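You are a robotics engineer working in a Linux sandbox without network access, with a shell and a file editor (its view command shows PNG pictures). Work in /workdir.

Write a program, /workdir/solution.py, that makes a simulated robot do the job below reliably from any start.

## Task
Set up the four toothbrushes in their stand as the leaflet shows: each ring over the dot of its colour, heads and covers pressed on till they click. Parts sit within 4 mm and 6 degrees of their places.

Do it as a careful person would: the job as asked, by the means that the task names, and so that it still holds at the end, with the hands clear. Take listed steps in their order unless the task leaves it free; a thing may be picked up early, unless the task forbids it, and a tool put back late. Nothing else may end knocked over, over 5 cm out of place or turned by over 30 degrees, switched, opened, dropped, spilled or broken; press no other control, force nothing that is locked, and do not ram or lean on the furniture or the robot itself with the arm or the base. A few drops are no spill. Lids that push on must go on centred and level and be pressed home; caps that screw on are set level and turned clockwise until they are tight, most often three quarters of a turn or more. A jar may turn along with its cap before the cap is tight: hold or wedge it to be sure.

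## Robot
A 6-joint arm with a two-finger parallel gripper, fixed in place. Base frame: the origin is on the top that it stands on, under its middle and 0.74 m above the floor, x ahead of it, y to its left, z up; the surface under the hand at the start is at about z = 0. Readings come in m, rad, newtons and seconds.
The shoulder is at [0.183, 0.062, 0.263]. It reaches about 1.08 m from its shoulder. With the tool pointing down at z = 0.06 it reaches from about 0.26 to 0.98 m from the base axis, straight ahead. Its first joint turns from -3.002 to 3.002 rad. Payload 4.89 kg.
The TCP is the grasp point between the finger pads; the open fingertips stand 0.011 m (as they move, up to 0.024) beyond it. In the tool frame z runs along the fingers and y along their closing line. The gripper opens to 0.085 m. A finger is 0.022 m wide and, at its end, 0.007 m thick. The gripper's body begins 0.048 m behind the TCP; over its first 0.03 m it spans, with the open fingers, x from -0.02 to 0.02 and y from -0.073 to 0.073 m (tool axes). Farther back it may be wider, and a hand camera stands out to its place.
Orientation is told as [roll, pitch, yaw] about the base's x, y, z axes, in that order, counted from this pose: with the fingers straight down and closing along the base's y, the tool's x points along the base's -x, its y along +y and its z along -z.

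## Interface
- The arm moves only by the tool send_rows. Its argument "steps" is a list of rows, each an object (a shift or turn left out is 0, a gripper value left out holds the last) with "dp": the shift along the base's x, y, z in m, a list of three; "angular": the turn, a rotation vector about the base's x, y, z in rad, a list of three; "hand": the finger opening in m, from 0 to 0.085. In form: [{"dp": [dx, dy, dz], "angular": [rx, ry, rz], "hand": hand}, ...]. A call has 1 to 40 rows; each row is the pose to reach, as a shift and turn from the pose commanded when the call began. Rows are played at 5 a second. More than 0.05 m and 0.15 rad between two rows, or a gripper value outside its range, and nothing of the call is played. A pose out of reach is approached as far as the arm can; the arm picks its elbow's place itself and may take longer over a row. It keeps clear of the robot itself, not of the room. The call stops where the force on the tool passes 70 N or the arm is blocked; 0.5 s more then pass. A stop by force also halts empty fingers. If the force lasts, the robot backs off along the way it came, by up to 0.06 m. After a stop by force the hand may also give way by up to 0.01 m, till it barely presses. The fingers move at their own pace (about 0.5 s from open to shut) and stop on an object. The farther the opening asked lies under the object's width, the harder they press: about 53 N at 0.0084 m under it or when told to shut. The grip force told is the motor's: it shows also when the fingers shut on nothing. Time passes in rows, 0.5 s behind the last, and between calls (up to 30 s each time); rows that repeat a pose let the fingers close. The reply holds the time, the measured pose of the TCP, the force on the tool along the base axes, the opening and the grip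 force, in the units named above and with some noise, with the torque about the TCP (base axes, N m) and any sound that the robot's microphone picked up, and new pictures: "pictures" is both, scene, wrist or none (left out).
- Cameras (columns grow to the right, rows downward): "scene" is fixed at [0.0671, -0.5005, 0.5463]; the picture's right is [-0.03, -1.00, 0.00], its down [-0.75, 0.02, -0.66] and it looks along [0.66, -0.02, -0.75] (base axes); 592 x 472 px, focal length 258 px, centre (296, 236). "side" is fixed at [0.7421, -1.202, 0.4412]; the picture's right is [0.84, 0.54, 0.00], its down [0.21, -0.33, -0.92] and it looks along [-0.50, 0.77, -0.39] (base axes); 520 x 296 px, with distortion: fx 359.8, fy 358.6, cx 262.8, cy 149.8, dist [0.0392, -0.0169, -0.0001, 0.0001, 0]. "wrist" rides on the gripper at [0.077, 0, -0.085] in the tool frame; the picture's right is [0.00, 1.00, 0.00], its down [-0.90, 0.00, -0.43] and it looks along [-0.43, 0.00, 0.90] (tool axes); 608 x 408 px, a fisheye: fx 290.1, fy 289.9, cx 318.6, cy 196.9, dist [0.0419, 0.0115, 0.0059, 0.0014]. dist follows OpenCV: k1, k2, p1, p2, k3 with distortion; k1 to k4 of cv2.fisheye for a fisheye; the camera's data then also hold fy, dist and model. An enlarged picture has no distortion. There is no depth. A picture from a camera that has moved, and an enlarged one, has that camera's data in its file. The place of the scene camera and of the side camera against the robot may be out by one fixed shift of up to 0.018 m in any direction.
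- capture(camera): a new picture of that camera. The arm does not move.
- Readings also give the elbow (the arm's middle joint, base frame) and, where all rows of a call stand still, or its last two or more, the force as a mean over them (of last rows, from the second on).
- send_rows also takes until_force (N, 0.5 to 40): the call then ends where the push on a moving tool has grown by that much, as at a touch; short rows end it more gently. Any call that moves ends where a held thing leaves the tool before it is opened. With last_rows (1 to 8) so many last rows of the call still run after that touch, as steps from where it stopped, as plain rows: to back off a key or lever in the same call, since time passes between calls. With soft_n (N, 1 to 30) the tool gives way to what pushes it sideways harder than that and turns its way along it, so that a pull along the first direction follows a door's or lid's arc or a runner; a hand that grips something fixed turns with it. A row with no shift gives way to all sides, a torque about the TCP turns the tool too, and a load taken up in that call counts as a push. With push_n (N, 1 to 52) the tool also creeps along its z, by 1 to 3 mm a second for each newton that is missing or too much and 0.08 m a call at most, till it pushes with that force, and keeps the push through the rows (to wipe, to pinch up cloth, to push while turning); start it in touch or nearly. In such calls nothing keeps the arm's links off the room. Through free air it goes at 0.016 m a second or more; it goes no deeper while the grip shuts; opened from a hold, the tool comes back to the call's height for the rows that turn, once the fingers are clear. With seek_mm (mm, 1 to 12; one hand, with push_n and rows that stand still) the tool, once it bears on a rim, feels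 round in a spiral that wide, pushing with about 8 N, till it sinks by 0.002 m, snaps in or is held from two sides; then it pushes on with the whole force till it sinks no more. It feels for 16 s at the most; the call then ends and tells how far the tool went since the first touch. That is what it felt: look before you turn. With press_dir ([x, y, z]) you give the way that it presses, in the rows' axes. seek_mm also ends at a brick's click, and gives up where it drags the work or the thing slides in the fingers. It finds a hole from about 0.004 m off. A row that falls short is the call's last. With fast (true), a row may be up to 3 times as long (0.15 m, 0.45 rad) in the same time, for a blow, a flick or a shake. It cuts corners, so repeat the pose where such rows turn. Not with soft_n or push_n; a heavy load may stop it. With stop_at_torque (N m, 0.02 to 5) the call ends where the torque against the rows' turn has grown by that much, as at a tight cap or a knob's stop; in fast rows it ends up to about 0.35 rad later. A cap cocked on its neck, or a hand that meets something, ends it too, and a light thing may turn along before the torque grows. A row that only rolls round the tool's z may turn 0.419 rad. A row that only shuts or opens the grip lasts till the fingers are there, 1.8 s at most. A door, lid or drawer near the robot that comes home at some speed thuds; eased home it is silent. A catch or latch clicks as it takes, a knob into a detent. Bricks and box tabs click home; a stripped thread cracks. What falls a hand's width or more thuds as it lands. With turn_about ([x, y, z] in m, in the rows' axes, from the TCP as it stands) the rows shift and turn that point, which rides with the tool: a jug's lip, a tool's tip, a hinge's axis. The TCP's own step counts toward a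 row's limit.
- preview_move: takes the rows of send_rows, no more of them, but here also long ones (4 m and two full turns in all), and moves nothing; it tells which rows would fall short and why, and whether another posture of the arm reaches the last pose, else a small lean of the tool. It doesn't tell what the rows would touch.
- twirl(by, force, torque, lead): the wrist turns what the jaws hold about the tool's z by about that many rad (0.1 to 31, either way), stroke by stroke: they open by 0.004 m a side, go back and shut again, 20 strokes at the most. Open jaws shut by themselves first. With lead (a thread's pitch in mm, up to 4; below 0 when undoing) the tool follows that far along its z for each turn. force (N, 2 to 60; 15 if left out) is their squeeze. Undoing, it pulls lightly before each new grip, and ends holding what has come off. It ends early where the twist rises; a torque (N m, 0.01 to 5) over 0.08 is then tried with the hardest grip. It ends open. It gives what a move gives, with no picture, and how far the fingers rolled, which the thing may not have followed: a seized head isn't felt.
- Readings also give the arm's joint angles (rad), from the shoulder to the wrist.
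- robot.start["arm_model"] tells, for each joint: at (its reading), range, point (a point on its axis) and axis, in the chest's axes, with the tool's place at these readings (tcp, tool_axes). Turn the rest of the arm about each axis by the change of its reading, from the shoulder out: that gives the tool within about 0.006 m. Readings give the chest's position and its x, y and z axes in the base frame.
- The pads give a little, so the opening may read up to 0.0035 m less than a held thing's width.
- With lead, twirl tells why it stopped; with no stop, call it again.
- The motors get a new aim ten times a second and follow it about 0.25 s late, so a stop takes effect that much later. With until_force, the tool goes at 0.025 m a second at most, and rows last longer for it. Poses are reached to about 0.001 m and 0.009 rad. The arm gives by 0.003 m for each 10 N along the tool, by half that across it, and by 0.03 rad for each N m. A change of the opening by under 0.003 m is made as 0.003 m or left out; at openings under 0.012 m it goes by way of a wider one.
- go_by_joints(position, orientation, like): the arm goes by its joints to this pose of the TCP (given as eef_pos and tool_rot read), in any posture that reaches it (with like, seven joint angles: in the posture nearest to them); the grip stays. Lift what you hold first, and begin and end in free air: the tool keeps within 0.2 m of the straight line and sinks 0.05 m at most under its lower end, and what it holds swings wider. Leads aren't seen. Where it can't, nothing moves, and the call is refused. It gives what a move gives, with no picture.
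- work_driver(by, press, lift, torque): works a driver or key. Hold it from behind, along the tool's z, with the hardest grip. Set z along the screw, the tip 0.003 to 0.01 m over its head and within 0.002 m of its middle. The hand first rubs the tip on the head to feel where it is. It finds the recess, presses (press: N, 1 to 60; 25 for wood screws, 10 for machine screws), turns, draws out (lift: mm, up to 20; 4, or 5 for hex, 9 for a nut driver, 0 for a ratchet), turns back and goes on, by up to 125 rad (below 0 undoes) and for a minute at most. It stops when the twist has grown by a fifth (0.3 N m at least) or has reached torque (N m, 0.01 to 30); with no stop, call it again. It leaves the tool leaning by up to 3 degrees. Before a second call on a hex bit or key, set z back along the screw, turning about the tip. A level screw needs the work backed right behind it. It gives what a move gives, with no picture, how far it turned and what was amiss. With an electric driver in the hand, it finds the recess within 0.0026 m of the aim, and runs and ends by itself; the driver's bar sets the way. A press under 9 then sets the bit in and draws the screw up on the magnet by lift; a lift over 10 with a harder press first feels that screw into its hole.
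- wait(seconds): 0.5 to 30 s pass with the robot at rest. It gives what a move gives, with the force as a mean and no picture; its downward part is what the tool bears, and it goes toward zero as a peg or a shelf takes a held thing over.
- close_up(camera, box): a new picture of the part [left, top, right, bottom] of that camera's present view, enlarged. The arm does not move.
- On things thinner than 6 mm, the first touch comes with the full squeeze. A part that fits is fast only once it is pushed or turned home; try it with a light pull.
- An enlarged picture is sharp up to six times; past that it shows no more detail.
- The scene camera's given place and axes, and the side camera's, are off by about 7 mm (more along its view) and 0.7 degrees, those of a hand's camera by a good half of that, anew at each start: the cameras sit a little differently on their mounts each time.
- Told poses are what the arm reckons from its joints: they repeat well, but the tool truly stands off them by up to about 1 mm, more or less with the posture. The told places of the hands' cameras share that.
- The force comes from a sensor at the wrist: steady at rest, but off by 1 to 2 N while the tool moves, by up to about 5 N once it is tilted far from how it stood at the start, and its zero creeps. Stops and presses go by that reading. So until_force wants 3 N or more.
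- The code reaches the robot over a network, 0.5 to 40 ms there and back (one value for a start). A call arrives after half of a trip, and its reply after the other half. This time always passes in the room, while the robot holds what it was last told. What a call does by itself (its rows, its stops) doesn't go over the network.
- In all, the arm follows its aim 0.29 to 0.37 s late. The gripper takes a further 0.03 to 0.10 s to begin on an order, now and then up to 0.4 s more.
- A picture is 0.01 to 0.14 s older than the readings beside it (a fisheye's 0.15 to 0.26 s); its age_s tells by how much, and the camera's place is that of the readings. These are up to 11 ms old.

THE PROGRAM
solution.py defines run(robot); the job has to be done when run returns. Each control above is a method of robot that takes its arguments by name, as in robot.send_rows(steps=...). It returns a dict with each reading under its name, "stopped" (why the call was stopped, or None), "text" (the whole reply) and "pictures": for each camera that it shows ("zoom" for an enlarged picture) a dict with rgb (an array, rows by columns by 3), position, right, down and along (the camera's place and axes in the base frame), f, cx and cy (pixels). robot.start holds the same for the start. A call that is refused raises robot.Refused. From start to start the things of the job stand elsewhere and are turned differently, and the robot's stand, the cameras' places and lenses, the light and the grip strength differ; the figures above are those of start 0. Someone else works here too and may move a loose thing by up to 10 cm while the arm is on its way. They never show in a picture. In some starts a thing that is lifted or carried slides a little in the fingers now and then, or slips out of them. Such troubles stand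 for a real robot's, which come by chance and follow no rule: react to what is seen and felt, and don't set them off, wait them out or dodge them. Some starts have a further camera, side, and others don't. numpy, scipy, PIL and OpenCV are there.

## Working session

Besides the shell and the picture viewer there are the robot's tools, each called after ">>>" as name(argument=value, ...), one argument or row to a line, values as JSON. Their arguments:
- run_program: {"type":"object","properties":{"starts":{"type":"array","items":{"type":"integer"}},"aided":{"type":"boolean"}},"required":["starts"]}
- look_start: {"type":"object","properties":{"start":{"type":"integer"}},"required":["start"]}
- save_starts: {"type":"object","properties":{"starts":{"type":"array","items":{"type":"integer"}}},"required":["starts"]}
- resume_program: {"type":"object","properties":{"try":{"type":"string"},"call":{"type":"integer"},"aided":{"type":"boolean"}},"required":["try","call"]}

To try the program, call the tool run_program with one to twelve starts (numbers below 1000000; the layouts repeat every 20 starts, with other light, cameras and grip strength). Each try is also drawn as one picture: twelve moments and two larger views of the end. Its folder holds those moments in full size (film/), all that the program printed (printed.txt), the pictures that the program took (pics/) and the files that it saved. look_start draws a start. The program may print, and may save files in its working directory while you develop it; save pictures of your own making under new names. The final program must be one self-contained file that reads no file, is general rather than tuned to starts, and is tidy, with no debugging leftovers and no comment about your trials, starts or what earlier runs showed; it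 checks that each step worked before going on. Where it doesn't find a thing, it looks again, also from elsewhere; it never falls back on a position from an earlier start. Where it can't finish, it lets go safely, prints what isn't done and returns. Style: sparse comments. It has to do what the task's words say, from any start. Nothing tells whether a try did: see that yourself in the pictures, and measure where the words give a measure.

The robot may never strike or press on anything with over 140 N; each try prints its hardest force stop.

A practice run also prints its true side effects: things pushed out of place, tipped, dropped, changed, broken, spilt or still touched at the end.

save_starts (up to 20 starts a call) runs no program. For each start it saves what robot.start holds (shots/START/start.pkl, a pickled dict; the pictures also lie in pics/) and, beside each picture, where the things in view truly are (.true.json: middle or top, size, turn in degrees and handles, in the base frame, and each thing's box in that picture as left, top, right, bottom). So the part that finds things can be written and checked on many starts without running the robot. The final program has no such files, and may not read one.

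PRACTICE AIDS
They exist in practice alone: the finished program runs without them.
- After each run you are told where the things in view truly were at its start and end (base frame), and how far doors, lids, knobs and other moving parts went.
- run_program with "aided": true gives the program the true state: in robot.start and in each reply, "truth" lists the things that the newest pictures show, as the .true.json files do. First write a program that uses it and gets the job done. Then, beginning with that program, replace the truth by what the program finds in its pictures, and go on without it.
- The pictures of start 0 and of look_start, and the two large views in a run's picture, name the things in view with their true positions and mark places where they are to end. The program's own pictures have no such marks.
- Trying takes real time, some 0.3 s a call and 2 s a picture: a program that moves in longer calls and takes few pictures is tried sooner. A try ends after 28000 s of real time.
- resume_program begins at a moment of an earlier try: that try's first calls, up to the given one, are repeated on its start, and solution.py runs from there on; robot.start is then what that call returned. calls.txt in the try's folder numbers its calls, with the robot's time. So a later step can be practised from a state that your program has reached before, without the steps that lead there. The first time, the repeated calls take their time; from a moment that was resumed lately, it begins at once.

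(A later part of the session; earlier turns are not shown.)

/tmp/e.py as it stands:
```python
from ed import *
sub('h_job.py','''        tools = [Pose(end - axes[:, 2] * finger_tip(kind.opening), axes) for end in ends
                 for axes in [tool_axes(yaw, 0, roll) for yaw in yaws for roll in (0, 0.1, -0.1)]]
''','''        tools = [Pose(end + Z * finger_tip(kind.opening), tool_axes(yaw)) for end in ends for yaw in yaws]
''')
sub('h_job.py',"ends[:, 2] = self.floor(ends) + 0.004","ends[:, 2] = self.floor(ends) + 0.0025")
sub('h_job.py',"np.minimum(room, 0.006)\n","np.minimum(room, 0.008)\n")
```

>>> run_program(
  starts=[2,4,11,18,19,3],
  aided=true,
)

```text
start 2: the program ran to its end; ended at 1069 s after 557 calls; force stops 0; side effects: none; picture: runs/055_start2/film.png
truly, at the start (base frame, m): toothbrush stand middle [0.328, -0.578, 0.018], turned -4.0 degrees; toothbrush handle middle [0.297, -0.88, 0.078], turned 90.0 degrees; blue marker ring middle [0.393, -0.742, 0.008], turned 119.0 degrees; toothbrush handle middle [0.297, -0.82, 0.078], turned 90.0 degrees; pink marker ring middle [0.373, -0.88, 0.008], turned 90.0 degrees; toothbrush handle middle [0.297, -0.76, 0.078], turned 90.0 degrees; green marker ring middle [0.373, -0.7, 0.008], turned 90.0 degrees; toothbrush handle middle [0.297, -0.7, 0.078], turned 90.0 degrees; orange marker ring middle [0.373, -0.82, 0.008], turned 90.0 degrees; sonic brush head middle [0.374, -0.3, 0.037], turned 90.0 degrees; travel cover middle [0.297, -0.3, 0.047], turned 90.0 degrees; sonic brush head middle [0.374, -0.24, 0.037], turned 90.0 degrees; travel cover middle [0.297, -0.24, 0.047], turned 90.0 degrees; sonic brush head middle [0.374, -0.18, 0.037], turned 90.0 degrees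; travel cover middle [0.297, -0.18, 0.047], turned 90.0 degrees; sonic brush head middle [0.374, -0.12, 0.037], turned 90.0 degrees
truly, at the end (base frame, m): toothbrush stand middle [0.328, -0.578, 0.018], turned -4.0 degrees; toothbrush handle middle [0.358, -0.58, 0.082], turned -4.0 degrees; blue marker ring middle [0.239, -0.571, 0.13], turned -7.0 degrees; toothbrush handle middle [0.298, -0.576, 0.082], turned -5.0 degrees; pink marker ring middle [0.298, -0.577, 0.13], turned -126.0 degrees; toothbrush handle middle [0.419, -0.584, 0.082], turned -5.0 degrees; green marker ring middle [0.358, -0.58, 0.13], turned 86.0 degrees; toothbrush handle middle [0.239, -0.571, 0.082], turned -5.0 degrees; orange marker ring middle [0.419, -0.584, 0.13], turned -43.0 degrees; sonic brush head middle [0.239, -0.572, 0.168], turned -6.0 degrees; travel cover middle [0.239, -0.571, 0.163], turned -87.0 degrees; sonic brush head middle [0.419, -0.585, 0.168], turned -4.0 degrees; travel cover middle [0.419, -0.584, 0.163], turned -15.0 degrees; sonic brush head middle [0.298, -0.577, 0.168], turned -4.0 degrees; travel cover middle [0.298, -0.576, 0.163], turned 28.0 degrees; sonic brush head middle [0.358, -0.58, 0.168], turned -4.0 degrees
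real 1063 s, cpu 130 s, pictures 138

start 4: the program ran to its end; ended at 600 s after 383 calls; force stops 0; side effects: none; picture: runs/055_start4/film.png
truly, at the start (base frame, m): toothbrush stand middle [0.396, -0.557, 0.018], turned 133.0 degrees; toothbrush handle middle [0.297, -0.93, 0.078], turned 90.0 degrees; blue marker ring middle [0.387, -0.869, 0.008], turned 63.0 degrees; toothbrush handle middle [0.297, -0.87, 0.078], turned 90.0 degrees; pink marker ring middle [0.373, -0.93, 0.008], turned 90.0 degrees; toothbrush handle middle [0.297, -0.81, 0.078], turned 90.0 degrees; green marker ring middle [0.373, -0.75, 0.008], turned 90.0 degrees; toothbrush handle middle [0.297, -0.75, 0.078], turned 90.0 degrees; orange marker ring middle [0.432, -0.857, 0.004], turned 3.0 degrees; sonic brush head middle [0.374, -0.35, 0.037], turned 90.0 degrees; travel cover middle [0.297, -0.35, 0.047], turned 90.0 degrees; sonic brush head middle [0.374, -0.29, 0.037], turned 90.0 degrees; travel cover middle [0.297, -0.29, 0.047], turned 90.0 degrees; sonic brush head middle [0.374, -0.23, 0.037], turned 90.0 degrees; travel cover middle [0.297, -0.23, 0.047], turned 90.0 degrees; sonic brush head middle [0.374, -0.17, 0.037], turned 90.0 degrees
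truly, at the end (base frame, m): toothbrush stand middle [0.396, -0.557, 0.018], turned 133.0 degrees; toothbrush handle middle [0.458, -0.622, 0.082], turned 133.0 degrees; blue marker ring middle [0.458, -0.621, 0.13], turned 104.0 degrees; toothbrush handle middle [0.416, -0.58, 0.082], turned 132.0 degrees; pink marker ring middle [0.416, -0.579, 0.13], turned 153.0 degrees; toothbrush handle middle [0.376, -0.534, 0.082], turned 134.0 degrees; green marker ring middle [0.376, -0.534, 0.13], turned -179.0 degrees; toothbrush handle middle [0.335, -0.491, 0.082], turned 133.0 degrees; orange marker ring middle [0.335, -0.491, 0.13], turned 96.0 degrees; sonic brush head middle [0.335, -0.491, 0.168], turned 133.0 degrees; travel cover middle [0.335, -0.491, 0.163], turned 53.0 degrees; sonic brush head middle [0.376, -0.534, 0.168], turned 133.0 degrees; travel cover middle [0.376, -0.534, 0.163], turned 133.0 degrees; sonic brush head middle [0.416, -0.579, 0.168], turned 134.0 degrees; travel cover middle [0.416, -0.58, 0.163], turned 43.0 degrees; sonic brush head middle [0.458, -0.621, 0.168], turned 133.0 degrees
real 656 s, cpu 39 s, pictures 94

start 11: the program ran to its end; ended at 1205 s after 625 calls; force stops 0; side effects: none; picture: runs/055_start11/film.png
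truly, at the start (base frame, m): toothbrush stand middle [0.329, -0.568, 0.018], turned 7.0 degrees; toothbrush handle middle [0.281, -0.871, 0.078], turned 83.0 degrees; blue marker ring middle [0.393, -0.78, 0.008], turned -85.0 degrees; toothbrush handle middle [0.289, -0.811, 0.078], turned 83.0 degrees; pink marker ring middle [0.356, -0.88, 0.008], turned 83.0 degrees; toothbrush handle middle [0.297, -0.752, 0.078], turned 83.0 degrees; green marker ring middle [0.38, -0.702, 0.008], turned 83.0 degrees; toothbrush handle middle [0.304, -0.692, 0.078], turned 83.0 degrees; orange marker ring middle [0.387, -0.818, 0.008], turned -2.0 degrees; sonic brush head middle [0.374, -0.3, 0.037], turned 90.0 degrees; travel cover middle [0.297, -0.3, 0.047], turned 90.0 degrees; sonic brush head middle [0.374, -0.24, 0.037], turned 90.0 degrees; travel cover middle [0.297, -0.24, 0.047], turned 90.0 degrees; sonic brush head middle [0.374, -0.18, 0.037], turned 90.0 degrees; travel cover middle [0.297, -0.18, 0.047], turned 90.0 degrees; sonic brush head middle [0.374, -0.12, 0.037], turned 90.0 degrees
truly, at the end (base frame, m): toothbrush stand middle [0.329, -0.568, 0.018], turned 7.0 degrees; toothbrush handle middle [0.299, -0.571, 0.082], turned 6.0 degrees; blue marker ring middle [0.281, -0.681, 0.008], turned -138.0 degrees; toothbrush handle middle [0.359, -0.565, 0.082], turned 7.0 degrees; pink marker ring middle [0.299, -0.571, 0.13], turned -74.0 degrees; toothbrush handle middle [0.24, -0.578, 0.082], turned 6.0 degrees; green marker ring middle [0.359, -0.565, 0.13], turned 18.0 degrees; toothbrush handle middle [0.418, -0.557, 0.082], turned 7.0 degrees; orange marker ring middle [0.419, -0.557, 0.13], turned -45.0 degrees; sonic brush head middle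 [0.419, -0.558, 0.168], turned 6.0 degrees; travel cover middle [0.418, -0.557, 0.163], turned -141.0 degrees; sonic brush head middle [0.359, -0.565, 0.168], turned 7.0 degrees; travel cover middle [0.359, -0.565, 0.163], turned 6.0 degrees; sonic brush head middle [0.3, -0.572, 0.168], turned 6.0 degrees; travel cover middle [0.299, -0.571, 0.163], turned 6.0 degrees; sonic brush head middle [0.374, -0.12, 0.037], turned 90.0 degrees
The ring of the blue brush is not done: there is no way to get at it.
The head of the blue brush is not done: it was not put on.
The cover of the blue brush is not done: it was not put on.
real 1180 s, cpu 184 s, pictures 171

start 18: the program ran to its end; ended at 1343 s after 677 calls; force stops 0; side effects: none; picture: runs/055_start18/film.png
truly, at the start (base frame, m): toothbrush stand middle [0.335, -0.543, 0.018], turned 9.0 degrees; toothbrush handle middle [0.297, -0.83, 0.078], turned 90.0 degrees; blue marker ring middle [0.357, -0.684, 0.008], turned -16.0 degrees; toothbrush handle middle [0.297, -0.77, 0.078], turned 90.0 degrees; pink marker ring middle [0.373, -0.83, 0.008], turned 90.0 degrees; toothbrush handle middle [0.297, -0.71, 0.078], turned 90.0 degrees; green marker ring middle [0.373, -0.65, 0.008], turned 90.0 degrees; toothbrush handle middle [0.297, -0.65, 0.078], turned 90.0 degrees; orange marker ring middle [0.465, -0.726, 0.004], turned 68.0 degrees; sonic brush head middle [0.374, -0.25, 0.037], turned 90.0 degrees; travel cover middle [0.297, -0.25, 0.047], turned 90.0 degrees; sonic brush head middle [0.374, -0.19, 0.037], turned 90.0 degrees; travel cover middle [0.297, -0.19, 0.047], turned 90.0 degrees; sonic brush head middle [0.374, -0.13, 0.037], turned 90.0 degrees; travel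 cover middle [0.297, -0.13, 0.047], turned 90.0 degrees; sonic brush head middle [0.374, -0.07, 0.037], turned 90.0 degrees
truly, at the end (base frame, m): toothbrush stand middle [0.335, -0.543, 0.018], turned 9.0 degrees; toothbrush handle middle [0.305, -0.547, 0.082], turned 9.0 degrees; blue marker ring middle [0.247, -0.557, 0.13], turned -88.0 degrees; toothbrush handle middle [0.247, -0.557, 0.082], turned 8.0 degrees; pink marker ring middle [0.304, -0.547, 0.13], turned -13.0 degrees; toothbrush handle middle [0.365, -0.538, 0.082], turned 8.0 degrees; green marker ring middle [0.365, -0.538, 0.13], turned 82.0 degrees; toothbrush handle middle [0.424, -0.529, 0.082], turned 10.0 degrees; orange marker ring middle [0.407, -0.606, 0.009], turned 136.0 degrees; sonic brush head middle [0.365, -0.539, 0.168], turned 9.0 degrees; travel cover middle [0.365, -0.538, 0.163], turned -3.0 degrees; sonic brush head middle [0.247, -0.558, 0.168], turned 8.0 degrees; travel cover middle [0.247, -0.557, 0.163], turned -73.0 degrees; sonic brush head middle [0.305, -0.548, 0.168], turned 9.0 degrees; travel cover middle [0.305, -0.547, 0.163], turned -112.0 degrees; sonic brush head middle [0.374, -0.07, 0.037], turned 90.0 degrees
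The ring of the orange brush is not done: it is not where it was.
The head of the orange brush is not done: it was not put on.
The cover of the orange brush is not done: it was not put on.
real 1182 s, cpu 132 s, pictures 205

start 19: the program ran to its end; ended at 971 s after 547 calls; force stops 0; side effects: none; picture: runs/055_start19/film.png
truly, at the start (base frame, m): toothbrush stand middle [0.402, -0.5, 0.018], turned -177.0 degrees; toothbrush handle middle [0.297, -0.88, 0.078], turned 90.0 degrees; blue marker ring middle [0.339, -0.831, 0.008], turned 64.0 degrees; toothbrush handle middle [0.297, -0.82, 0.078], turned 90.0 degrees; pink marker ring middle [0.373, -0.88, 0.008], turned 90.0 degrees; toothbrush handle middle [0.297, -0.76, 0.078], turned 90.0 degrees; green marker ring middle [0.373, -0.7, 0.008], turned 90.0 degrees; toothbrush handle middle [0.297, -0.7, 0.078], turned 90.0 degrees; orange marker ring middle [0.336, -0.708, 0.008], turned -124.0 degrees; sonic brush head middle [0.369, -0.302, 0.037], turned 85.0 degrees; travel cover middle [0.293, -0.294, 0.047], turned 85.0 degrees; sonic brush head middle [0.375, -0.242, 0.037], turned 85.0 degrees; travel cover middle [0.299, -0.235, 0.047], turned 85.0 degrees; sonic brush head middle [0.381, -0.182, 0.037], turned 85.0 degrees; travel cover middle [0.305, -0.175, 0.047], turned 85.0 degrees; sonic brush head middle [0.387, -0.123, 0.037], turned 85.0 degrees
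truly, at the end (base frame, m): toothbrush stand middle [0.402, -0.5, 0.018], turned -177.0 degrees; toothbrush handle middle [0.312, -0.504, 0.082], turned -176.0 degrees; blue marker ring middle [0.492, -0.495, 0.13], turned 169.0 degrees; toothbrush handle middle [0.372, -0.503, 0.082], turned -177.0 degrees; pink marker ring middle [0.431, -0.498, 0.13], turned -159.0 degrees; toothbrush handle middle [0.431, -0.498, 0.082], turned -179.0 degrees; green marker ring middle [0.373, -0.503, 0.13], turned 172.0 degrees; toothbrush handle middle [0.492, -0.494, 0.082], turned -176.0 degrees; orange marker ring middle [0.312, -0.504, 0.13], turned -29.0 degrees; sonic brush head middle [0.492, -0.494, 0.168], turned -177.0 degrees; travel cover middle [0.492, -0.494, 0.163], turned 99.0 degrees; sonic brush head middle [0.431, -0.497, 0.168], turned -174.0 degrees; travel cover middle [0.431, -0.498, 0.163], turned -175.0 degrees; sonic brush head middle [0.372, -0.502, 0.168], turned -176.0 degrees; travel cover middle [0.372, -0.503, 0.163], turned 93.0 degrees; sonic brush head middle [0.312, -0.504, 0.168], turned -177.0 degrees
real 1031 s, cpu 151 s, pictures 137

start 3: the program ran to its end; ended at 823 s after 490 calls; force stops 0; side effects: none; picture: runs/055_start3/film.png
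truly, at the start (base frame, m): toothbrush stand middle [0.357, -0.539, 0.018], turned 174.0 degrees; toothbrush handle middle [0.31, -0.85, 0.078], turned 97.0 degrees; blue marker ring middle [0.498, -0.742, 0.004], turned 157.0 degrees; toothbrush handle middle [0.302, -0.79, 0.078], turned 97.0 degrees; pink marker ring middle [0.385, -0.841, 0.008], turned 97.0 degrees; toothbrush handle middle [0.295, -0.731, 0.078], turned 97.0 degrees; green marker ring middle [0.363, -0.662, 0.008], turned 97.0 degrees; toothbrush handle middle [0.288, -0.671, 0.078], turned 97.0 degrees; orange marker ring middle [0.461, -0.805, 0.004], turned 15.0 degrees; sonic brush head middle [0.374, -0.3, 0.037], turned 90.0 degrees; travel cover middle [0.297, -0.3, 0.047], turned 90.0 degrees; sonic brush head middle [0.374, -0.24, 0.037], turned 90.0 degrees; travel cover middle [0.297, -0.24, 0.047], turned 90.0 degrees; sonic brush head middle [0.374, -0.18, 0.037], turned 90.0 degrees; travel cover middle [0.297, -0.18, 0.047], turned 90.0 degrees; sonic brush head middle [0.374, -0.12, 0.037], turned 90.0 degrees
truly, at the end (base frame, m): toothbrush stand middle [0.357, -0.539, 0.018], turned 174.0 degrees; toothbrush handle middle [0.387, -0.543, 0.082], turned 173.0 degrees; blue marker ring middle [0.448, -0.549, 0.13], turned 168.0 degrees; toothbrush handle middle [0.327, -0.536, 0.082], turned 175.0 degrees; pink marker ring middle [0.387, -0.543, 0.13], turned -148.0 degrees; toothbrush handle middle [0.448, -0.549, 0.082], turned 174.0 degrees; green marker ring middle [0.327, -0.536, 0.13], turned -149.0 degrees; toothbrush handle middle [0.268, -0.529, 0.082], turned 174.0 degrees; orange marker ring middle [0.268, -0.53, 0.13], turned -127.0 degrees; sonic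 brush head middle [0.268, -0.529, 0.168], turned 173.0 degrees; travel cover middle [0.268, -0.529, 0.163], turned 163.0 degrees; sonic brush head middle [0.448, -0.549, 0.168], turned 174.0 degrees; travel cover middle [0.448, -0.549, 0.163], turned 163.0 degrees; sonic brush head middle [0.327, -0.535, 0.168], turned 174.0 degrees; travel cover middle [0.327, -0.536, 0.163], turned 173.0 degrees; sonic brush head middle [0.387, -0.542, 0.168], turned 174.0 degrees
real 846 s, cpu 74 s, pictures 123
```

```bash
cd /workdir; cp solution_v6_plain.py solution.py; python3 summ.py 055 | cut -c1-130 | awk '!/Dropped/' | uniq | head -90
```

```text
== 055_start2
133 [pinkring 1] LET GO ring row 9 [ 294.2 -573.9  201.2]
198 [greenring 2] LET GO ring row 6 [ 361.1 -619.5  200. ]
307 [head 1] LET GO head row 8 [ 324.5 -440.8  179.1]
448 [cover 1] LET GO cover row 5 [ 296.9 -358.6  208.3]
   pinkring 1: fit_on×2 carry×2 review×1 search_for×1
   greenring 2: fit_on×2 carry×2 review×1 search_for×1
   head 1: fit_on×2 carry×2 review×1 search_for×1
   cover 1: fit_on×2 carry×2 review×1 search_for×1 stand_up×1 park×1
== 055_start3
32 [handle 3] slid 0.0052
128 [orangering 3] LET GO ring row 11 [ 311.2 -585.5  166.4]
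430 [cover 1] LET GO cover row 5 [ 344.2 -330.3  218.2]
   handle 1: fit_on×2 review×1 search_for×1
   orangering 3: fit_on×2 carry×2 review×1 search_for×1
   cover 1: fit_on×2 carry×2 review×1 search_for×1
== 055_start4
63 [handle 1] slid 0.0049
144 [bluering 0] LET GO ring row 2 [ 384.8 -868.8   71.7]
   bluering 0: fit_on×2 review×1
== 055_start11
112 [bluering 0] LET GO ring row 34 [ 247.6 -581.5  200.8]
147 [bluering 0] HemmedIn('there is no way to take hold of it')
172 [bluering 0] HemmedIn('there is no way to take hold of it')
197 [bluering 0] HemmedIn('there is no way to take hold of it')
216 [bluering 0] HemmedIn('there is no way to take hold of it')
241 [bluering 0] HemmedIn('there is no way to take hold of it')
260 [bluering 0] HemmedIn('there is no way to take hold of it')
285 [bluering 0] HemmedIn('there is no way to take hold of it')
304 [bluering 0] HemmedIn('there is no way to take hold of it')
323 [bluering 0] HemmedIn('there is no way to take hold of it')
342 [bluering 0] HemmedIn('there is no way to take hold of it')
342 [bluering 0] Trouble('there is no way to get at it')
480 [cover 3] LET GO cover row 21 [ 399.8 -518.8  298.3]
   bluering 0: fit_on×11 review×11 search_for×5 drag×10
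   cover 3: fit_on×2 carry×2 review×1 search_for×1 stand_up×1 park×1
== 055_start18
102 [orangering 3] LET GO ring row 28 [ 424.  -544.   200.2]
149 [orangering 3] HemmedIn('there is no way to take hold of it')
175 [orangering 3] Trouble('it is not where it was')
195 [orangering 3] Trouble('it is not where it was')
215 [orangering 3] Trouble('it is not where it was')
234 [orangering 3] Trouble('it is not where it was')
253 [orangering 3] Trouble('it is not where it was')
273 [orangering 3] Trouble('it is not where it was')
293 [orangering 3] Trouble('it is not where it was')
313 [orangering 3] Trouble('it is not where it was')
333 [orangering 3] Trouble('it is not where it was')
353 [orangering 3] Trouble('it is not where it was')
374 [greenring 2] LET GO ring row 19 [ 367.8 -579.2  199.1]
406 [greenring 2] HemmedIn('there is no way to take hold of it')
517 [head 0] LET GO head row 3 [ 375.  -190.9   94.4]
   orangering 3: fit_on×12 review×12 search_for×1 stand_up×1 drag×1
   greenring 2: fit_on×3 carry×2 review×2 search_for×1 drag×1
   head 0: fit_on×2 review×1 search_for×1
== 055_start19
188 [head 1] LET GO head row 14 [ 432.2 -498.2  215.1]
254 [head 1] slid 0.0349
262 [head 1] slid 0.0082
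281 [head 1] Trouble('it is not where it was')
416 [cover 0] LET GO cover row 3 [ 295.1 -295.   128.6]
   head 1: fit_on×3 carry×3 review×2 search_for×2 stand_up×2 park×2 enter×2
   cover 0: fit_on×2 review×1 search_for×1
   cover 1: fit_on×2
```

```bash
cd /workdir && ls && md5sum solution.py solution_v6_plain.py && wc -l src/*.py && cat go.sh && cat build.py
```

```text
aided.py
base.py
be.py
bt.py
bt2.py
bt3.py
bt4.py
bt5.py
bt6.py
build.py
cal.py
ct.py
ct2.py
cv1.py
d1.py
d2.py
d3.py
dbg.py
dev.py
dims.py
dt.py
dt2.py
dt3.py
e1.py
e2.py
e3.py
e4.py
ed.py
ends.py
ev.sh
geo.py
go.sh
gs.py
he.py
held.py
hy.py
hy2.py
lf.py
lf2.py
lf3.py
lp.py
lt.py
lt2.py
mc.py
mc2.py
mont.py
pics
pk.py
plan.py
prof.py
pv.py
rt.py
runs
sh.py
shots
sl.py
solution.py
solution_v4_plain.py
solution_v5_plain.py
solution_v6_plain.py
sp.py
src
src_v1
src_v2
src_v3
src_v4
src_v5
src_v6
start0
summ.py
t1.py
t10.py
t11.py
t12.py
t2.py
t3.py
t4.py
t5.py
t6.py
t7.py
t8.py
t9.py
tab.py
tl.py
tr.sh
trace.txt
tv.py
unused.py
v
vis.py
x1.py
x2.py
x_cfg.py
x_dist.py
x_drop.py
x_hand.py
x_prev.py
x_quick.py
x_survey.py
x_two.py
59acf9d13d6721440cc4186b569c12ed  solution.py
59acf9d13d6721440cc4186b569c12ed  solution_v6_plain.py
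   15 src/a_head.py
   87 src/b_geom.py
  120 src/c_shapes.py
  221 src/d_view.py
   57 src/e_room.py
  171 src/f_arm.py
  171 src/g_find.py
 1098 src/h_job.py
 1940 total
#!/bin/sh
cd /workdir; PYTHONPATH=/workdir python3 /tmp/e.py && python3 build.py ${1:-dbg.py} && python3 -c "import solution" && echo built
import glob,sys
src=''.join(open(f).read() for f in sorted(glob.glob('/workdir/src/[a-h]_*.py')))
for extra in sys.argv[1:]: src+='\n\n'+open(extra).read()
open('/workdir/solution.py','w').write(src)
```

```bash
cd /workdir && cp -r src src_v7a && sed -n 1,560p src/h_job.py
```

```text
# ---------------------------------------------------------------- what is known of the table

@dataclass(frozen=True)
class Kind:
    """How a part is held, put on and told in a picture. Lengths are in m."""
    width: float
    opening: float
    squeeze: float
    low: float  # the pads may bear from this height over its foot
    high: float  # to this one
    seat: float  # where its foot ends, over the handle's foot
    gate: float  # where its foot passes the way in
    slack: float  # it goes freely till it is this far over its seat
    tiers: tuple  # radius and top of each part of its hull
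    good_fit: float  # shares of its outline that lie on edges
    least_fit: float
    lying_fit: float
    faced: bool = False
    clicks: bool = False
    bias: float = 0.0
    sway: float = 0.003

    @property
    def hand(self):
        """Points on the open hand, and on the fingertips once they have closed on the part."""
        closed = hand_points(self.width + 2 * MM)
        return np.vstack([hand_points(self.opening), closed[closed[:, 2] > 0.015]])


KINDS = {
    'handle': Kind(width=0.0267, opening=0.037, squeeze=0.018, low=0.086, high=0.112, seat=0.0, gate=0.028,
                   slack=-0.004, tiers=((0.0136, 0.113), (0.0102, 0.118), (0.0055, 0.147)),
                   good_fit=0.52, least_fit=0.34, lying_fit=0.46, faced=True),
    'ring': Kind(width=0.0184, opening=0.028, squeeze=0.012, low=0.0012, high=0.009, seat=0.118, gate=0.127,
                 slack=-0.004, tiers=((0.0094, 0.009),), good_fit=0.58, least_fit=0.5, lying_fit=0.2),
    'head': Kind(width=0.013, opening=0.024, squeeze=0.0, low=0.008, high=0.023, seat=0.127, gate=0.147,
                 slack=0.014, tiers=((0.009, 0.066),), good_fit=0.52, least_fit=0.4, lying_fit=0.36,
                 faced=True, clicks=True, sway=0.015),
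    'cover': Kind(width=0.0255, opening=0.040, squeeze=0.017, low=0.052, high=0.084, seat=0.112, gate=0.193,
                  slack=0.009, tiers=((0.013, 0.086),), good_fit=0.4, least_fit=0.26, lying_fit=0.3,
                  clicks=True, bias=0.0015),
}
STEPS = list(KINDS)


class Part:
    """`pose` is where the part was last seen, `place` the hole that it stands in or over."""

    def __init__(self, name, pose, colour=None):
        self.name, self.pose, self.colour = name, pose, colour
        self.kind, self.shape = KINDS[name], SHAPES[name]
        self.place, self.fast, self.lost, self.face_unseen = None, False, False, name == 'handle'
        self.tries, self.bumps, self.margin = 12, [], 0.5 * MM

    @property
    def lying(self):
        return self.pose.tilt > 45 * DEG

    @property
    def middle(self):
        return self.pose.at(self.shape.length / 2)

    @property
    def way_out(self):
        """The shift that takes the fingers from their grip to clear above the part."""
        return max(0.04, self.shape.length - self.kind.low + 0.014) * (Z if self.lying else self.pose.R[:, 2])

    def faced(self, pose, view):
        """The pose, for a handle turned to where the view shows its button."""
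        turned = see_button(pose, view) if self.name == 'handle' else None
        self.face_unseen &= turned is None
        return turned or pose

    def shyness(self, tool):
        """What speaks against a grip near those in which the hand met something."""
        return sum(30 * np.exp(-(apart(tool, bump) / 0.025) ** 2) for bump in self.bumps)

    def lose(self):
        self.lost, self.face_unseen = True, self.name == 'handle'

    def blocks(self):
        if not self.lying:
            return [post(self.pose.at(top / 2), radius + top / 2 * self.pose.tilt, self.pose.p[2] + top)
                    for radius, top in self.kind.tiers]
        top = max(self.pose.p[2], self.pose.at(self.shape.length)[2]) + self.shape.radius
        return [Block(upright(self.middle, self.pose.heading), (self.shape.length / 2, self.shape.radius), MM, top)]

    def box(self, pose=None, margin=0.0):
        r, length = self.shape.radius + margin, self.shape.length
        return (pose or self.pose)(list(itertools.product((-r, r), (-r, r), (-margin / 2, length + margin / 2))))


class Table:
    """The things on the table. The robot's hand and what it holds are the Job's business."""

    def __init__(self):
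        self.stand, self.dots = None, None
        self.trays, self.fixtures, self.parts = [], [], []
        self.held = None

    def resting(self, but=None):
        return [part for part in self.parts if not part.lost and part is not self.held and part is not but]

    @property
    def centre(self):
        return (self.trays[0].p + self.trays[1].p) / 2

    def member(self, name, place):
        return next((part for part in self.parts if part.name == name and part.place == place), None)

    def is_on(self, name, place):
        part = self.member(name, place)
        return bool(part) and not part.lost and part is not self.held and part.fast == part.kind.clicks

    def is_ready(self, name, place):
        return all(self.is_on(earlier, place) for earlier in STEPS[:STEPS.index(name)])

    def home(self, part, place):
        return self.stand @ upright(HOLES[place] + Z * part.kind.seat)

    def is_over(self, part, place):
        return np.linalg.norm((part.pose.p - self.home(part, place).p)[:2]) < 0.02

    def bodies(self, but=None):
        """The parts' hulls. A lost part may still be on its brush."""
        return [block for part in self.parts if part is not self.held and part is not but
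                and (part.place is not None or not part.lost) for block in part.blocks()]

    def is_taken(self, part, pose):
        """Whether another part is known to be where the pose would put this one."""
        return clearance(pose.at(part.shape.length / 2)[None], self.bodies(part)) < 0

    def floors(self):
        stand = [Block(self.stand, STAND_HALF, 0.01, STAND.length)] if self.stand else []
        return stand + [Block(tray, TRAY_HALF, 0.014, TRAY_FLOOR) for tray in self.trays]

    def floor(self, points):
        return np.max([block.top * (block.beside(points) < 0) for block in self.floors()], 0)

    def blocks(self, but=None):
        found = self.floors() + self.fixtures + self.bodies(but)
        found += [Block(tray, TRAY_HALF, 0.014, TRAY_RIM, TRAY_WALL) for tray in self.trays]
        if self.trays:
            found += [post(self.trays[0](slot), 0.017, CUP_TOP) for slot in BACK_ROW]
            found += [post(self.trays[1](slot), 0.003, 0.02) for slot in FRONT_ROW]
        return found

    def fence(self, trays, otherwise):
        """Until their contents are known, trays count as tall. The leaflet stands behind them."""
        places = np.array([tray.p for tray in trays] or [otherwise])
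        back = places[:, 0].min() - TRAY_HALF[0] - 0.13
        self.fixtures = [Block(upright((back - 0.3, places[:, 1].mean(), 0)), (0.3, 0.7), 0.01, 0.295)]
        self.fixtures += [Block(tray, TRAY_HALF + 0.02, 0.01, 0.155) for tray in trays]

    def furnish(self, handles, heads):
        """Notes the two trays, the parts in their slots, and the tub at the end of the row."""
        self.trays = [handles, heads]
        self.fence(self.trays, handles.p)
        outward = np.sign(handles.inverse()(heads.p)[1]) * -Y
        self.fixtures[1:] = [Block(handles @ upright(outward * 0.29 - X * 0.1), (0.16, 0.13), 0.01, 0.1)]
        self.parts = [Part(name, tray @ upright(slot)) for name, tray, row in
                      (('handle', handles, BACK_ROW), ('head', heads, FRONT_ROW), ('cover', heads, BACK_ROW))
                      for slot in row]
        for colour in self.dots:
            self.parts.append(Part('ring', handles @ upright(0.06 * X), colour))
            self.parts[-1].lose()

    def move(self, poses):
        """The stand and the trays are now at these poses; what stood in them has gone along."""
        for part in self.resting():
            for block, pose in zip(self.floors(), poses):
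                if block.beside(part.pose.p) < 0:
                    part.pose = pose @ block.place.inverse() @ part.pose
                    break
        self.stand, *self.trays = poses

    def walls(self, part):
        """What stands up from the floor near the part."""
        return [block for block in self.blocks(part)
                if block.beside(part.middle) < 0.3 and block.top > self.floor(part.middle) + MM]

    def low_room(self, tools, part, hand):
        """The clearance of the hand at each of the tool poses, close over the floor by the part."""
        walls = self.walls(part)
        points, body = np.array([tool(hand) for tool in tools]), hand[:, 2] < -0.04
        above = points[..., 2] - self.floor(points)
        room = np.minimum(clearance(points[:, ~body], walls), clearance(points[:, body], walls) - 0.008)
        return np.where((above.min(1) < MM) | (above[:, body].min(1) < 0.01), -0.02, room)

    def room(self, tools, part, pose):
        """The clearance of the open hand at each of the tool poses, taken round the standing part at that pose."""
        near = [block for block in self.blocks(part) if block.top > pose.p[2] + part.kind.low - MM
                and block.beside(pose.p) < 0.2
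                and (block.beside(pose.p) > 0 or block.top > pose.at(part.kind.high)[2])]
        hand = part.kind.hand
        return clearance(np.array([tool(hand) for tool in tools]), near)

    def free_spots(self, near):
        """Bare places on the top, along the row of trays, the best first."""
        a, b = (tray.p for tray in self.trays)
        spots = combine(a + (b - a) * np.linspace(-0.1, 1.1, 19)[:, None], np.arange(-0.06, 0.19, 0.03)[:, None] * X)
        room = np.min([block.beside(spots) for block in self.blocks()], 0)
        order = np.argsort(0.05 * np.linalg.norm(spots - near, axis=1) - np.minimum(room, 0.08))
        return spots[order][room[order] > 0.03]


# ---------------------------------------------------------------- moving about and looking

class Scout(Table):
    def __init__(self, robot):
        super().__init__()
        self.robot, self.arm, self.in_hand, self.wary = robot, Arm(robot), None, False

    def hull(self):
        hand = hand_points(self.arm.opening)
        return np.vstack([hand, body_points(self.held.shape, self.in_hand)]) if self.held else hand

    def others(self, but=None):
        """What may hide a thing from the camera."""
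        held = [(self.held.shape, self.arm.tool @ self.in_hand)] if self.held else []
        return held + [(part.shape, part.pose) for part in self.resting(but)]

    def route(self, goal, joints):
        """Poses from here to over the goal, clear of all that is known, turning where the arm has room."""
        arm = self.arm
        start, end = tool_angles(arm.tool.R), tool_angles(goal.R)
        swing = joints[0] - joints[5] - arm.joints[0] + arm.joints[5]
        end[0] = start[0] + swing + wrap(end[0] - start[0] - swing)
        sweep = np.abs(end - start).sum()
        hub = (arm.tool.p + goal.p) / 2
        if sweep > 0.4:
            out = (hub - arm.pivots[0]) * (1, 1, 0)
            hub = hub - out + unit(out) * np.clip(np.linalg.norm(out), 0.42, 0.7)
        line = np.vstack([np.linspace(arm.tool.p, hub, 50, endpoint=False), np.linspace(hub, goal.p, 51)])
        radius = np.linalg.norm((line[1:] - arm.pivots[0])[:, :2], axis=1)
        turns = np.clip(np.minimum(radius - 0.36, 0.76 - radius), 1e-3, 0.04)
        turns /= turns.sum()
        effort = np.maximum(np.linalg.norm(np.diff(line, axis=0), axis=1) / 0.04, turns * sweep / 0.135) + 1e-6
        table = np.c_[line, start + np.r_[0, np.cumsum(turns)][:, None] * (end - start)]
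        rows = interp1d(np.r_[0, np.cumsum(effort)], table.T, fill_value='extrapolate')(
            np.linspace(0, effort.sum(), int(effort.sum()) + 2)).T
        poses, hull = [Pose(row[:3], tool_axes(*row[3:])) for row in rows], self.hull()
        blocks = self.blocks()
        if any(part.lost and part.name != 'ring' for part in self.parts):
            blocks.append(post(arm.pivots[0], 0.65 if self.held else 2, TALLEST))
        rise = rise_needed(np.array([pose(hull) for pose in poses]), blocks, 0.018)
        heights = rows[:, 2] + np.maximum(rise + (0.02 if self.held else 0.011), 0)
        needed = np.pad(np.where(rise > -0.03, heights, 0), 2, 'edge')
        heights = np.maximum(heights, np.lib.stride_tricks.sliding_window_view(needed, 5).max(1))
        heights = np.minimum(np.maximum.accumulate(heights), np.maximum.accumulate(heights[::-1])[::-1])
        poses = [Pose([*pose.p[:2], z], pose.R) for pose, z in zip(poses, heights)]
        return poses[:1] * (2 if heights[0] > arm.tool.p[2] + 0.002 else 0) + poses[1:] + poses[-1:]

    def travel(self, goal):
        """Once something has gone wrong, the hand feels its way down."""
        arm, joints = self.arm, self.arm.solve(goal)
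        if apart(goal, arm.tool) < 0.006 and arm.follow([goal], hold=0):
            return
        for attempt in range(0 if joints is None else 4):
            if attempt == 3 and self.stand:
                arm.unwind(self.stand.p)
            elif attempt >= 2:
                self.sidestep(goal)
            route = self.route(goal, joints)
            if self.wary and route[-1].p[2] > goal.p[2] + 0.008:
                there = arm.follow(route, step=0.045, hold=0) and arm.follow([goal], step=0.01, hold=1, until_force=8)
            else:
                there = arm.follow(route + [goal], step=0.045, hold=1)
            if there:
                return
            if arm.stopped:
                raise Trouble('the hand met something on its way')
        arm.misses.append(goal)
        raise Trouble('the arm could not get there')

    def sidestep(self, goal):
        """Where the arm stops short of the robot's own body: a little outwards, then round the base."""
        arm = self.arm
        out = unit((arm.tool.p - arm.pivots[0]) * (1, 1, 0))
        side = np.cross(Z, out) * np.sign(np.cross(out, goal.p - arm.tool.p)[2])
        poses = [arm.tool.shifted(0.02 * out + way * side) for way in (0, 0.04, 0.08, 0.12)]
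        rise = rise_needed(np.vstack([pose(self.hull()) for pose in poses]), self.blocks(), 0.018) + 0.011
        arm.follow([pose.shifted(Z * max(rise, 0)) for pose in poses], hold=0)

    def go_up(self):
        """Straight up, over anything that may stand where it is not known to."""
        rise = TALLEST + 0.01 - self.arm.tool(self.hull())[:, 2].min()
        if rise > 0:
            self.arm.follow([self.arm.tool.shifted(Z * rise)], hold=0)

    def look_at(self, point, distance, yaw, lean=15 * DEG):
        """Points the wrist camera at the place, from as near that direction as the arm allows."""
        if not self.held:
            self.arm.opening = 0.085
        choices = itertools.product(np.arange(-6, 6) * np.pi / 6, (0, -0.4, 0.3, -0.7), (0, 0.05, 0.12))
        hull, blocks = self.hull(), self.blocks()
        for off, tip, back in sorted(choices, key=lambda c: abs(c[0]) + 3 * abs(c[1]) + 20 * c[2]):
            axes = tool_axes(yaw + off, lean + tip)
            eye = Pose((0, 0, 0), axes) @ self.arm.eye_in_tool
            goal = Pose(point - (distance + back) * eye.R @ unit(np.array([0, -0.15, 1])) - eye.p, axes)
            if clearance(goal(hull), blocks) > 0.015 and self.arm.reaches(goal):
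                return self.travel(goal)
        raise Trouble('the arm could not look there')

    def overview(self, point, yaw=0.0, enlarged=None):
        """A picture from over the place or, where the arm cannot get there, from where it is."""
        with suppress(Trouble):
            self.look_at(point, 0.32, yaw)
        return self.arm.picture(enlarged)

    def fixed_views(self):
        return [View(self.robot.capture(camera=name)['pictures'][name])
                for name in ('scene', 'side') if name in self.robot.start['pictures']]

    def guesses(self, shape):
        """Rough places of the stand or the trays: first from the start's picture, then from new ones."""
        for _, pose in find_slabs(View(self.robot.start['pictures']['scene']), shape, 1 if shape is STAND else 2):
            yield pose
        for views in (lambda: [self.arm.picture()], self.fixed_views):
            found = sorted((slab for view in views() for slab in find_slabs(view, shape, 3)), key=lambda s: -s[0])
            yield from (pose for merit, pose in found if merit > 0.45 and self.arm.within_reach(pose.p))

    def survey(self):
        scene = View(self.robot.start['pictures']['scene'])
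        for tries_left in (2, 1, 0):
            self.fence([pose for _, pose in find_slabs(scene, TRAY, 2)], self.robot.start['eef_pos'])
            try:
                self.find_stand()
                self.calibrate()
                self.furnish(*self.find_trays())
                return self.find_rings()
            except Trouble:
                self.go_up()
                if not tries_left:
                    raise

    def find_stand(self):
        for guess in self.guesses(STAND):
            view = self.overview(guess.at(STAND.length), self.arm.easy_yaw(guess.p))
            starts = [guess] + [pose for _, pose in find_slabs(view, STAND, 1)]
            pose, share = best_fit(fit_dots(start, view, 0.024, 6 * DEG) for start in starts)
            pose, dots = read_dots(pose, view)
            if share > 0.45 and dots:
                self.stand, self.dots = upright(pose.p * (1, 1, 0), pose.yaw), dots
                return
        raise Trouble('the stand was not found')

    def calibrate(self):
        """Looks at the stand's dots from several sides to learn how the wrist camera really sits."""
        arm, sightings = self.arm, []
        middle = arm.easy_yaw(self.stand.p)
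        for off, lean, distance in ((0, 0, 0.2), (100, 5, 0.24), (50, 40, 0.26), (-50, -15, 0.29), (-110, 20, 0.26)):
            self.look_at(self.stand.at(STAND.length), distance, middle + off * DEG, lean * DEG)
            view = arm.picture(self.stand(DOTS.reshape(-1, 3) * (1.5, 1.25, 1)))
            pose, share = fit_dots(self.stand, view, 0.02, 3 * DEG)
            if share < 0.5:
                raise Trouble('the stand did not stay in place')
            sightings.append((view, view.project(pose(DOTS.reshape(-1, 3)))))
            arm.mount, self.stand = calibrate(sightings, self.stand)

    def fit_slab(self, shape, guess, view):
        """The stand or a tray at or near the guess, or None."""
        starts = [pose.spun(np.pi * (np.cos(pose.yaw - guess.yaw) < 0)).shifted(Z * guess.p[2])
                  for _, pose in find_slabs(view, shape, 2) if np.linalg.norm(pose.p - guess.p) < 0.14]
        pose, share = best_fit(fit_level(shape, start, view, 0.02, 4.5 * DEG) for start in [guess] + starts)
        return pose if share > 0.25 else None

    def find_trays(self):
        found = {}
        for guess in self.guesses(TRAY):
            if any(np.linalg.norm(guess.p - tray.p) < 0.12 for tray in found.values()):
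                continue
            tray = self.fit_slab(TRAY, guess, self.overview(guess.p))
            if not tray:
                continue
            view = self.arm.picture(tray(np.vstack(TRAY.lines)))
            tray, _ = fit_level(TRAY, tray, view, 0.003, 1.2 * DEG, step=0.5 * MM)
            name, tray = read_tray(tray, view)
            found[name] = tray
            if len(found) == 2:
                return found['handle'], found['head']
        raise Trouble('the two trays were not found')

    def find_leaflet(self):
        """Draws the fence back to the leaflet itself, since what rolls may end at its foot."""
        pose = upright(self.centre - 0.22 * X)
        view = self.overview(pose.at(0.1))
        for reach, swing, step in ((0.14, 24 * DEG, 4 * MM), (0.008, 3 * DEG, MM)):
            pose, share = fit_level(LEAFLET, pose, view, reach, swing, step=step)
        if share > 0.5:
            self.fixtures[:1] = [Block(pose @ upright(-0.45 * X), (0.3, 0.7), 0.01, 0.295),
                                 Block(pose @ BOARD @ upright(-0.07 * X), (0.07, 0.212), MM, 0.275)]

    def review(self):
        """Looks whether the stand, a tray or a loose ring has been moved."""
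        poses = []
        for shape, old in zip((STAND, TRAY, TRAY), (self.stand, *self.trays)):
            new = self.fit_slab(shape, old, self.overview(old.at(shape.length)))
            poses.append(new if new and apart(new, old) > 0.004 else old)
        self.move(poses)
        self.find_rings()

    def find_rings(self):
        """Finds the rings that lie on or near the handles' tray."""
        middle = self.trays[0](0.06 * X)
        rings = [part for part in self.parts if part.name == 'ring' and part.place is None and part is not self.held
                 and np.linalg.norm((part.pose.p - middle)[:2]) < 0.16]
        for ring in rings:
            ring.lost = True
        views = self.loose_things(middle, 0.16) if rings else []
        for ring in rings:
            for pose in self.candidates(ring, views, middle, lying=False)[:1]:
                ring.pose, ring.lost = pose, False

    def is_open(self, point):
        """Whether the point is on the open top round the trays."""
        ahead, aside, _ = point - self.centre
        fenced = clearance(point[None], self.fixtures) < 0
        return abs(ahead) < 0.4 and abs(aside) < 0.7 and self.arm.within_reach(point) and not fenced

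    def loose_things(self, middle, reach):
        """Two views of the place, in which the fingers and what is accounted for do not count."""
        views = []
        for side in sorted((1, -1), key=lambda side: side * (middle - self.arm.tool.p)[1]):
            view = self.overview(middle + side * 0.07 * Y, enlarged=middle + lattice(reach, reach))
            hand = hand_points(view.opening)
            fingers = hand[(hand[:, 2] > -0.06) & (hand[:, 0] < 0.03)]
            for finger in (1, -1):
                view.overlook(view.tool(fingers[finger * fingers[:, 1] > 0.03]))
            for part in self.resting():
                view.overlook(body_points(part.shape, part.pose))
            for dot in self.stand(np.vstack([DOTS, SIDE_DOTS]).reshape(-1, 3)):
                view.overlook(dot + lattice(3 * MM, 3 * MM, np.eye(3)))
            for tray, (outer, inner) in itertools.product(self.trays, zip(TRAY.lines[:4], TRAY.lines[4:])):
                view.overlook(tray(np.vstack([outer, inner])))
                view.overlook(tray(outer * (1, 1, 0)))
                view.overlook(tray(inner * (1, 1, TRAY_FLOOR / TRAY_RIM)))
            views.append(view)
        return views

    def candidates(self, part, views, middle, lying):
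        """Poses in which the pictures may show the part, standing or lying, the likeliest first."""
        shape = STEM if part.name == 'head' else TUBE if part.name == 'cover' and lying else part.shape
        if part.name == 'ring':
            spots = [blob for view in views for blob in ring_blobs(view, middle, 0.2, self.dots[part.colour])]
            reach, step = 0.012, MM
        else:
            spots, reach, step = middle + lattice(0.1, 0.05), 0.025, (2 if lying else 1) * MM
        poses = [upright((0, 0, 0), yaw) @ laid(shape) for yaw in np.arange(72) * 5 * DEG] if lying else [Pose()]
        found = []
        for spot in np.reshape(spots, (-1, 3)) * (1, 1, 0):
            shifts = lattice(reach, step)
            shifts[:, 2] = self.floor(spot + shifts)
            found.append(search(shape, [pose.shifted(spot) for pose in poses], shifts, views, 0.6 * step))
        spread = (0.01, 0.01, 0.003, 0.1, 0.1, 0.1) if lying else (0.01, 0.01, 1e-4, 0.003, 0.003, 1e-4)
        fits = [refine(shape, pose, views, spread) for pose, _ in found if self.is_open(pose.at(shape.length / 2))]
        return [pose for pose, share in sorted(fits, key=lambda fit: -fit[1])
                if share > 0.2 and not self.is_taken(part, pose)]

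    def search_for(self, part, place):
        """Looks for a lost part: on the brush, where it was, and then farther and farther round."""
        last = part.pose
        self.go_up()
        if self.is_over(part, place):
            if self.examine(part, self.home(part, place), place):
                return
        elif self.examine(part, last if part.lying else upright([*last.p[:2], self.floor(last.p)], last.yaw)):
            return
        self.find_leaflet()
        spots = [spot for spot in last.p * (1, 1, 0) + lattice(0.8, 0.2)
                 if any(map(self.is_open, spot + lattice(0.07, 0.07)))]
        for spot in sorted(spots, key=lambda spot: np.linalg.norm(spot - last.p)):
            views = self.loose_things(spot, 0.14)
            for lying in (False, True):
                if any(self.examine(part, pose) for pose in self.candidates(part, views, spot, lying)[:2]):
                    return
        part.pose, part.place, part.fast = last, None, False
        raise Missing('it was not found')

    def examine(self, part, pose, place=None):
        """Looks from two sides whether the lost part is at that pose."""
        part.pose, part.place, part.lost = pose, place, False
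        with suppress(Trouble):
            seen = self.locate_lying(part) if part.lying else self.locate_twice(part)
            if seen and (place is not None or not self.is_taken(part, part.pose)):
                part.fast = part.fast and place is not None
                self.find_face(part)
                return True
        part.lose()
        self.go_up()
        return False

    def has_colour(self, part, pose, view):
        return part.colour is None or ring_colour(pose, view, self.dots, self.others(part)) == part.colour

    def locate(self, part, yaw=None):
        """Looks closely at a standing part, from here or from that side; corrects its pose if it is there."""
        if yaw is not None:
            try:
                self.look_at(part.middle, 0.22, yaw, -10 * DEG)
            except Trouble:
                return False
        view = self.arm.picture(part.box(margin=0.008))
        others, start, fits = self.others(part), upright(part.pose.p, part.pose.yaw), []
        shifts, sway = lattice(8 * MM, 0.7 * MM), part.kind.sway
        spread = [0.01, 0.01, 1e-4, sway, sway, 0.3 if part.kind.faced else 1e-4]
        if part.place is None:
            start.p[2] = self.floor(start.p)
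        elif part.name != 'handle':
            start.p[:2] = self.member('handle', part.place).pose.p[:2]
            shifts = combine(lattice(1.4 * MM, 0.7 * MM), lattice(9 * MM, MM, [Z]))
            spread[:3] = 0.0005, 0.0005, 0.01
        trials = [([start], shifts, spread, 1.0)]
        if part.name == 'head':
            trials.append(([start.spun(a) for a in np.arange(-180, 180, 8) * DEG], shifts, spread, 1.0))
        if part.place is None:
            leans = lattice(8, 1) * (4 if part.name == 'ring' else 1.5) * DEG
            poses = [start.swung(start.p, lean).shifted(Z * part.shape.radius * np.linalg.norm(lean)) for lean in leans]
            trials.append((poses, lattice(4 * MM, 0.7 * MM), [*spread[:3], 0.03, 0.03, spread[5]], 0.8))
        for poses, shifts, spread, trust in trials:
            pose, _ = search(part.shape, poses, shifts, [view], 0.5 * MM, others)
            prior = Pose([*start.p[:2], pose.p[2]], pose.R)
            pose, share = best_fit(refine(part.shape, spun, [view], spread, prior, others=others)
                                   for spun in likely_spins(part.shape, pose, [view], 16 * DEG))
            fits.append((pose, share * trust))
            if share > part.kind.good_fit:
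                break
        pose, share = best_fit(fits)
        if share < part.kind.least_fit or not self.has_colour(part, pose, view):
            return False
        pose = part.faced(pose, view)
        part.pose = pose if pose.tilt > 2 * DEG else upright(pose.p, pose.yaw)
        return True

    def locate_twice(self, part):
        """Whether looks from two sides agree on a standing part."""
        seen = []
        for yaw, needed in ((0.5, 0), (-1.2, 1), (2.4, 2)):
            if self.locate(part, yaw):
                seen.append(part.middle)
            if len(seen) == 2 or len(seen) < needed:
                break
        return len(seen) == 2 and np.linalg.norm(seen[0] - seen[1]) < 0.004

    def locate_lying(self, part):
        views = []
        for side in (1, -1):
            self.look_at(part.middle, 0.24, part.pose.heading + side * 1.0, -10 * DEG)
            views.append(self.arm.picture(part.box(margin=0.02)))
        pose, share = fit_lying(part.shape, part.pose, views, self.others(part))
        if share < part.kind.lying_fit or not self.has_colour(part, pose, views[0]):
            return False
        part.pose = pose
        return True

    def confirm(self, part):
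        """Makes sure that the part is where it should be, if need be from another side."""
        yaw = tool_angles(self.arm.tool.R)[0]
```

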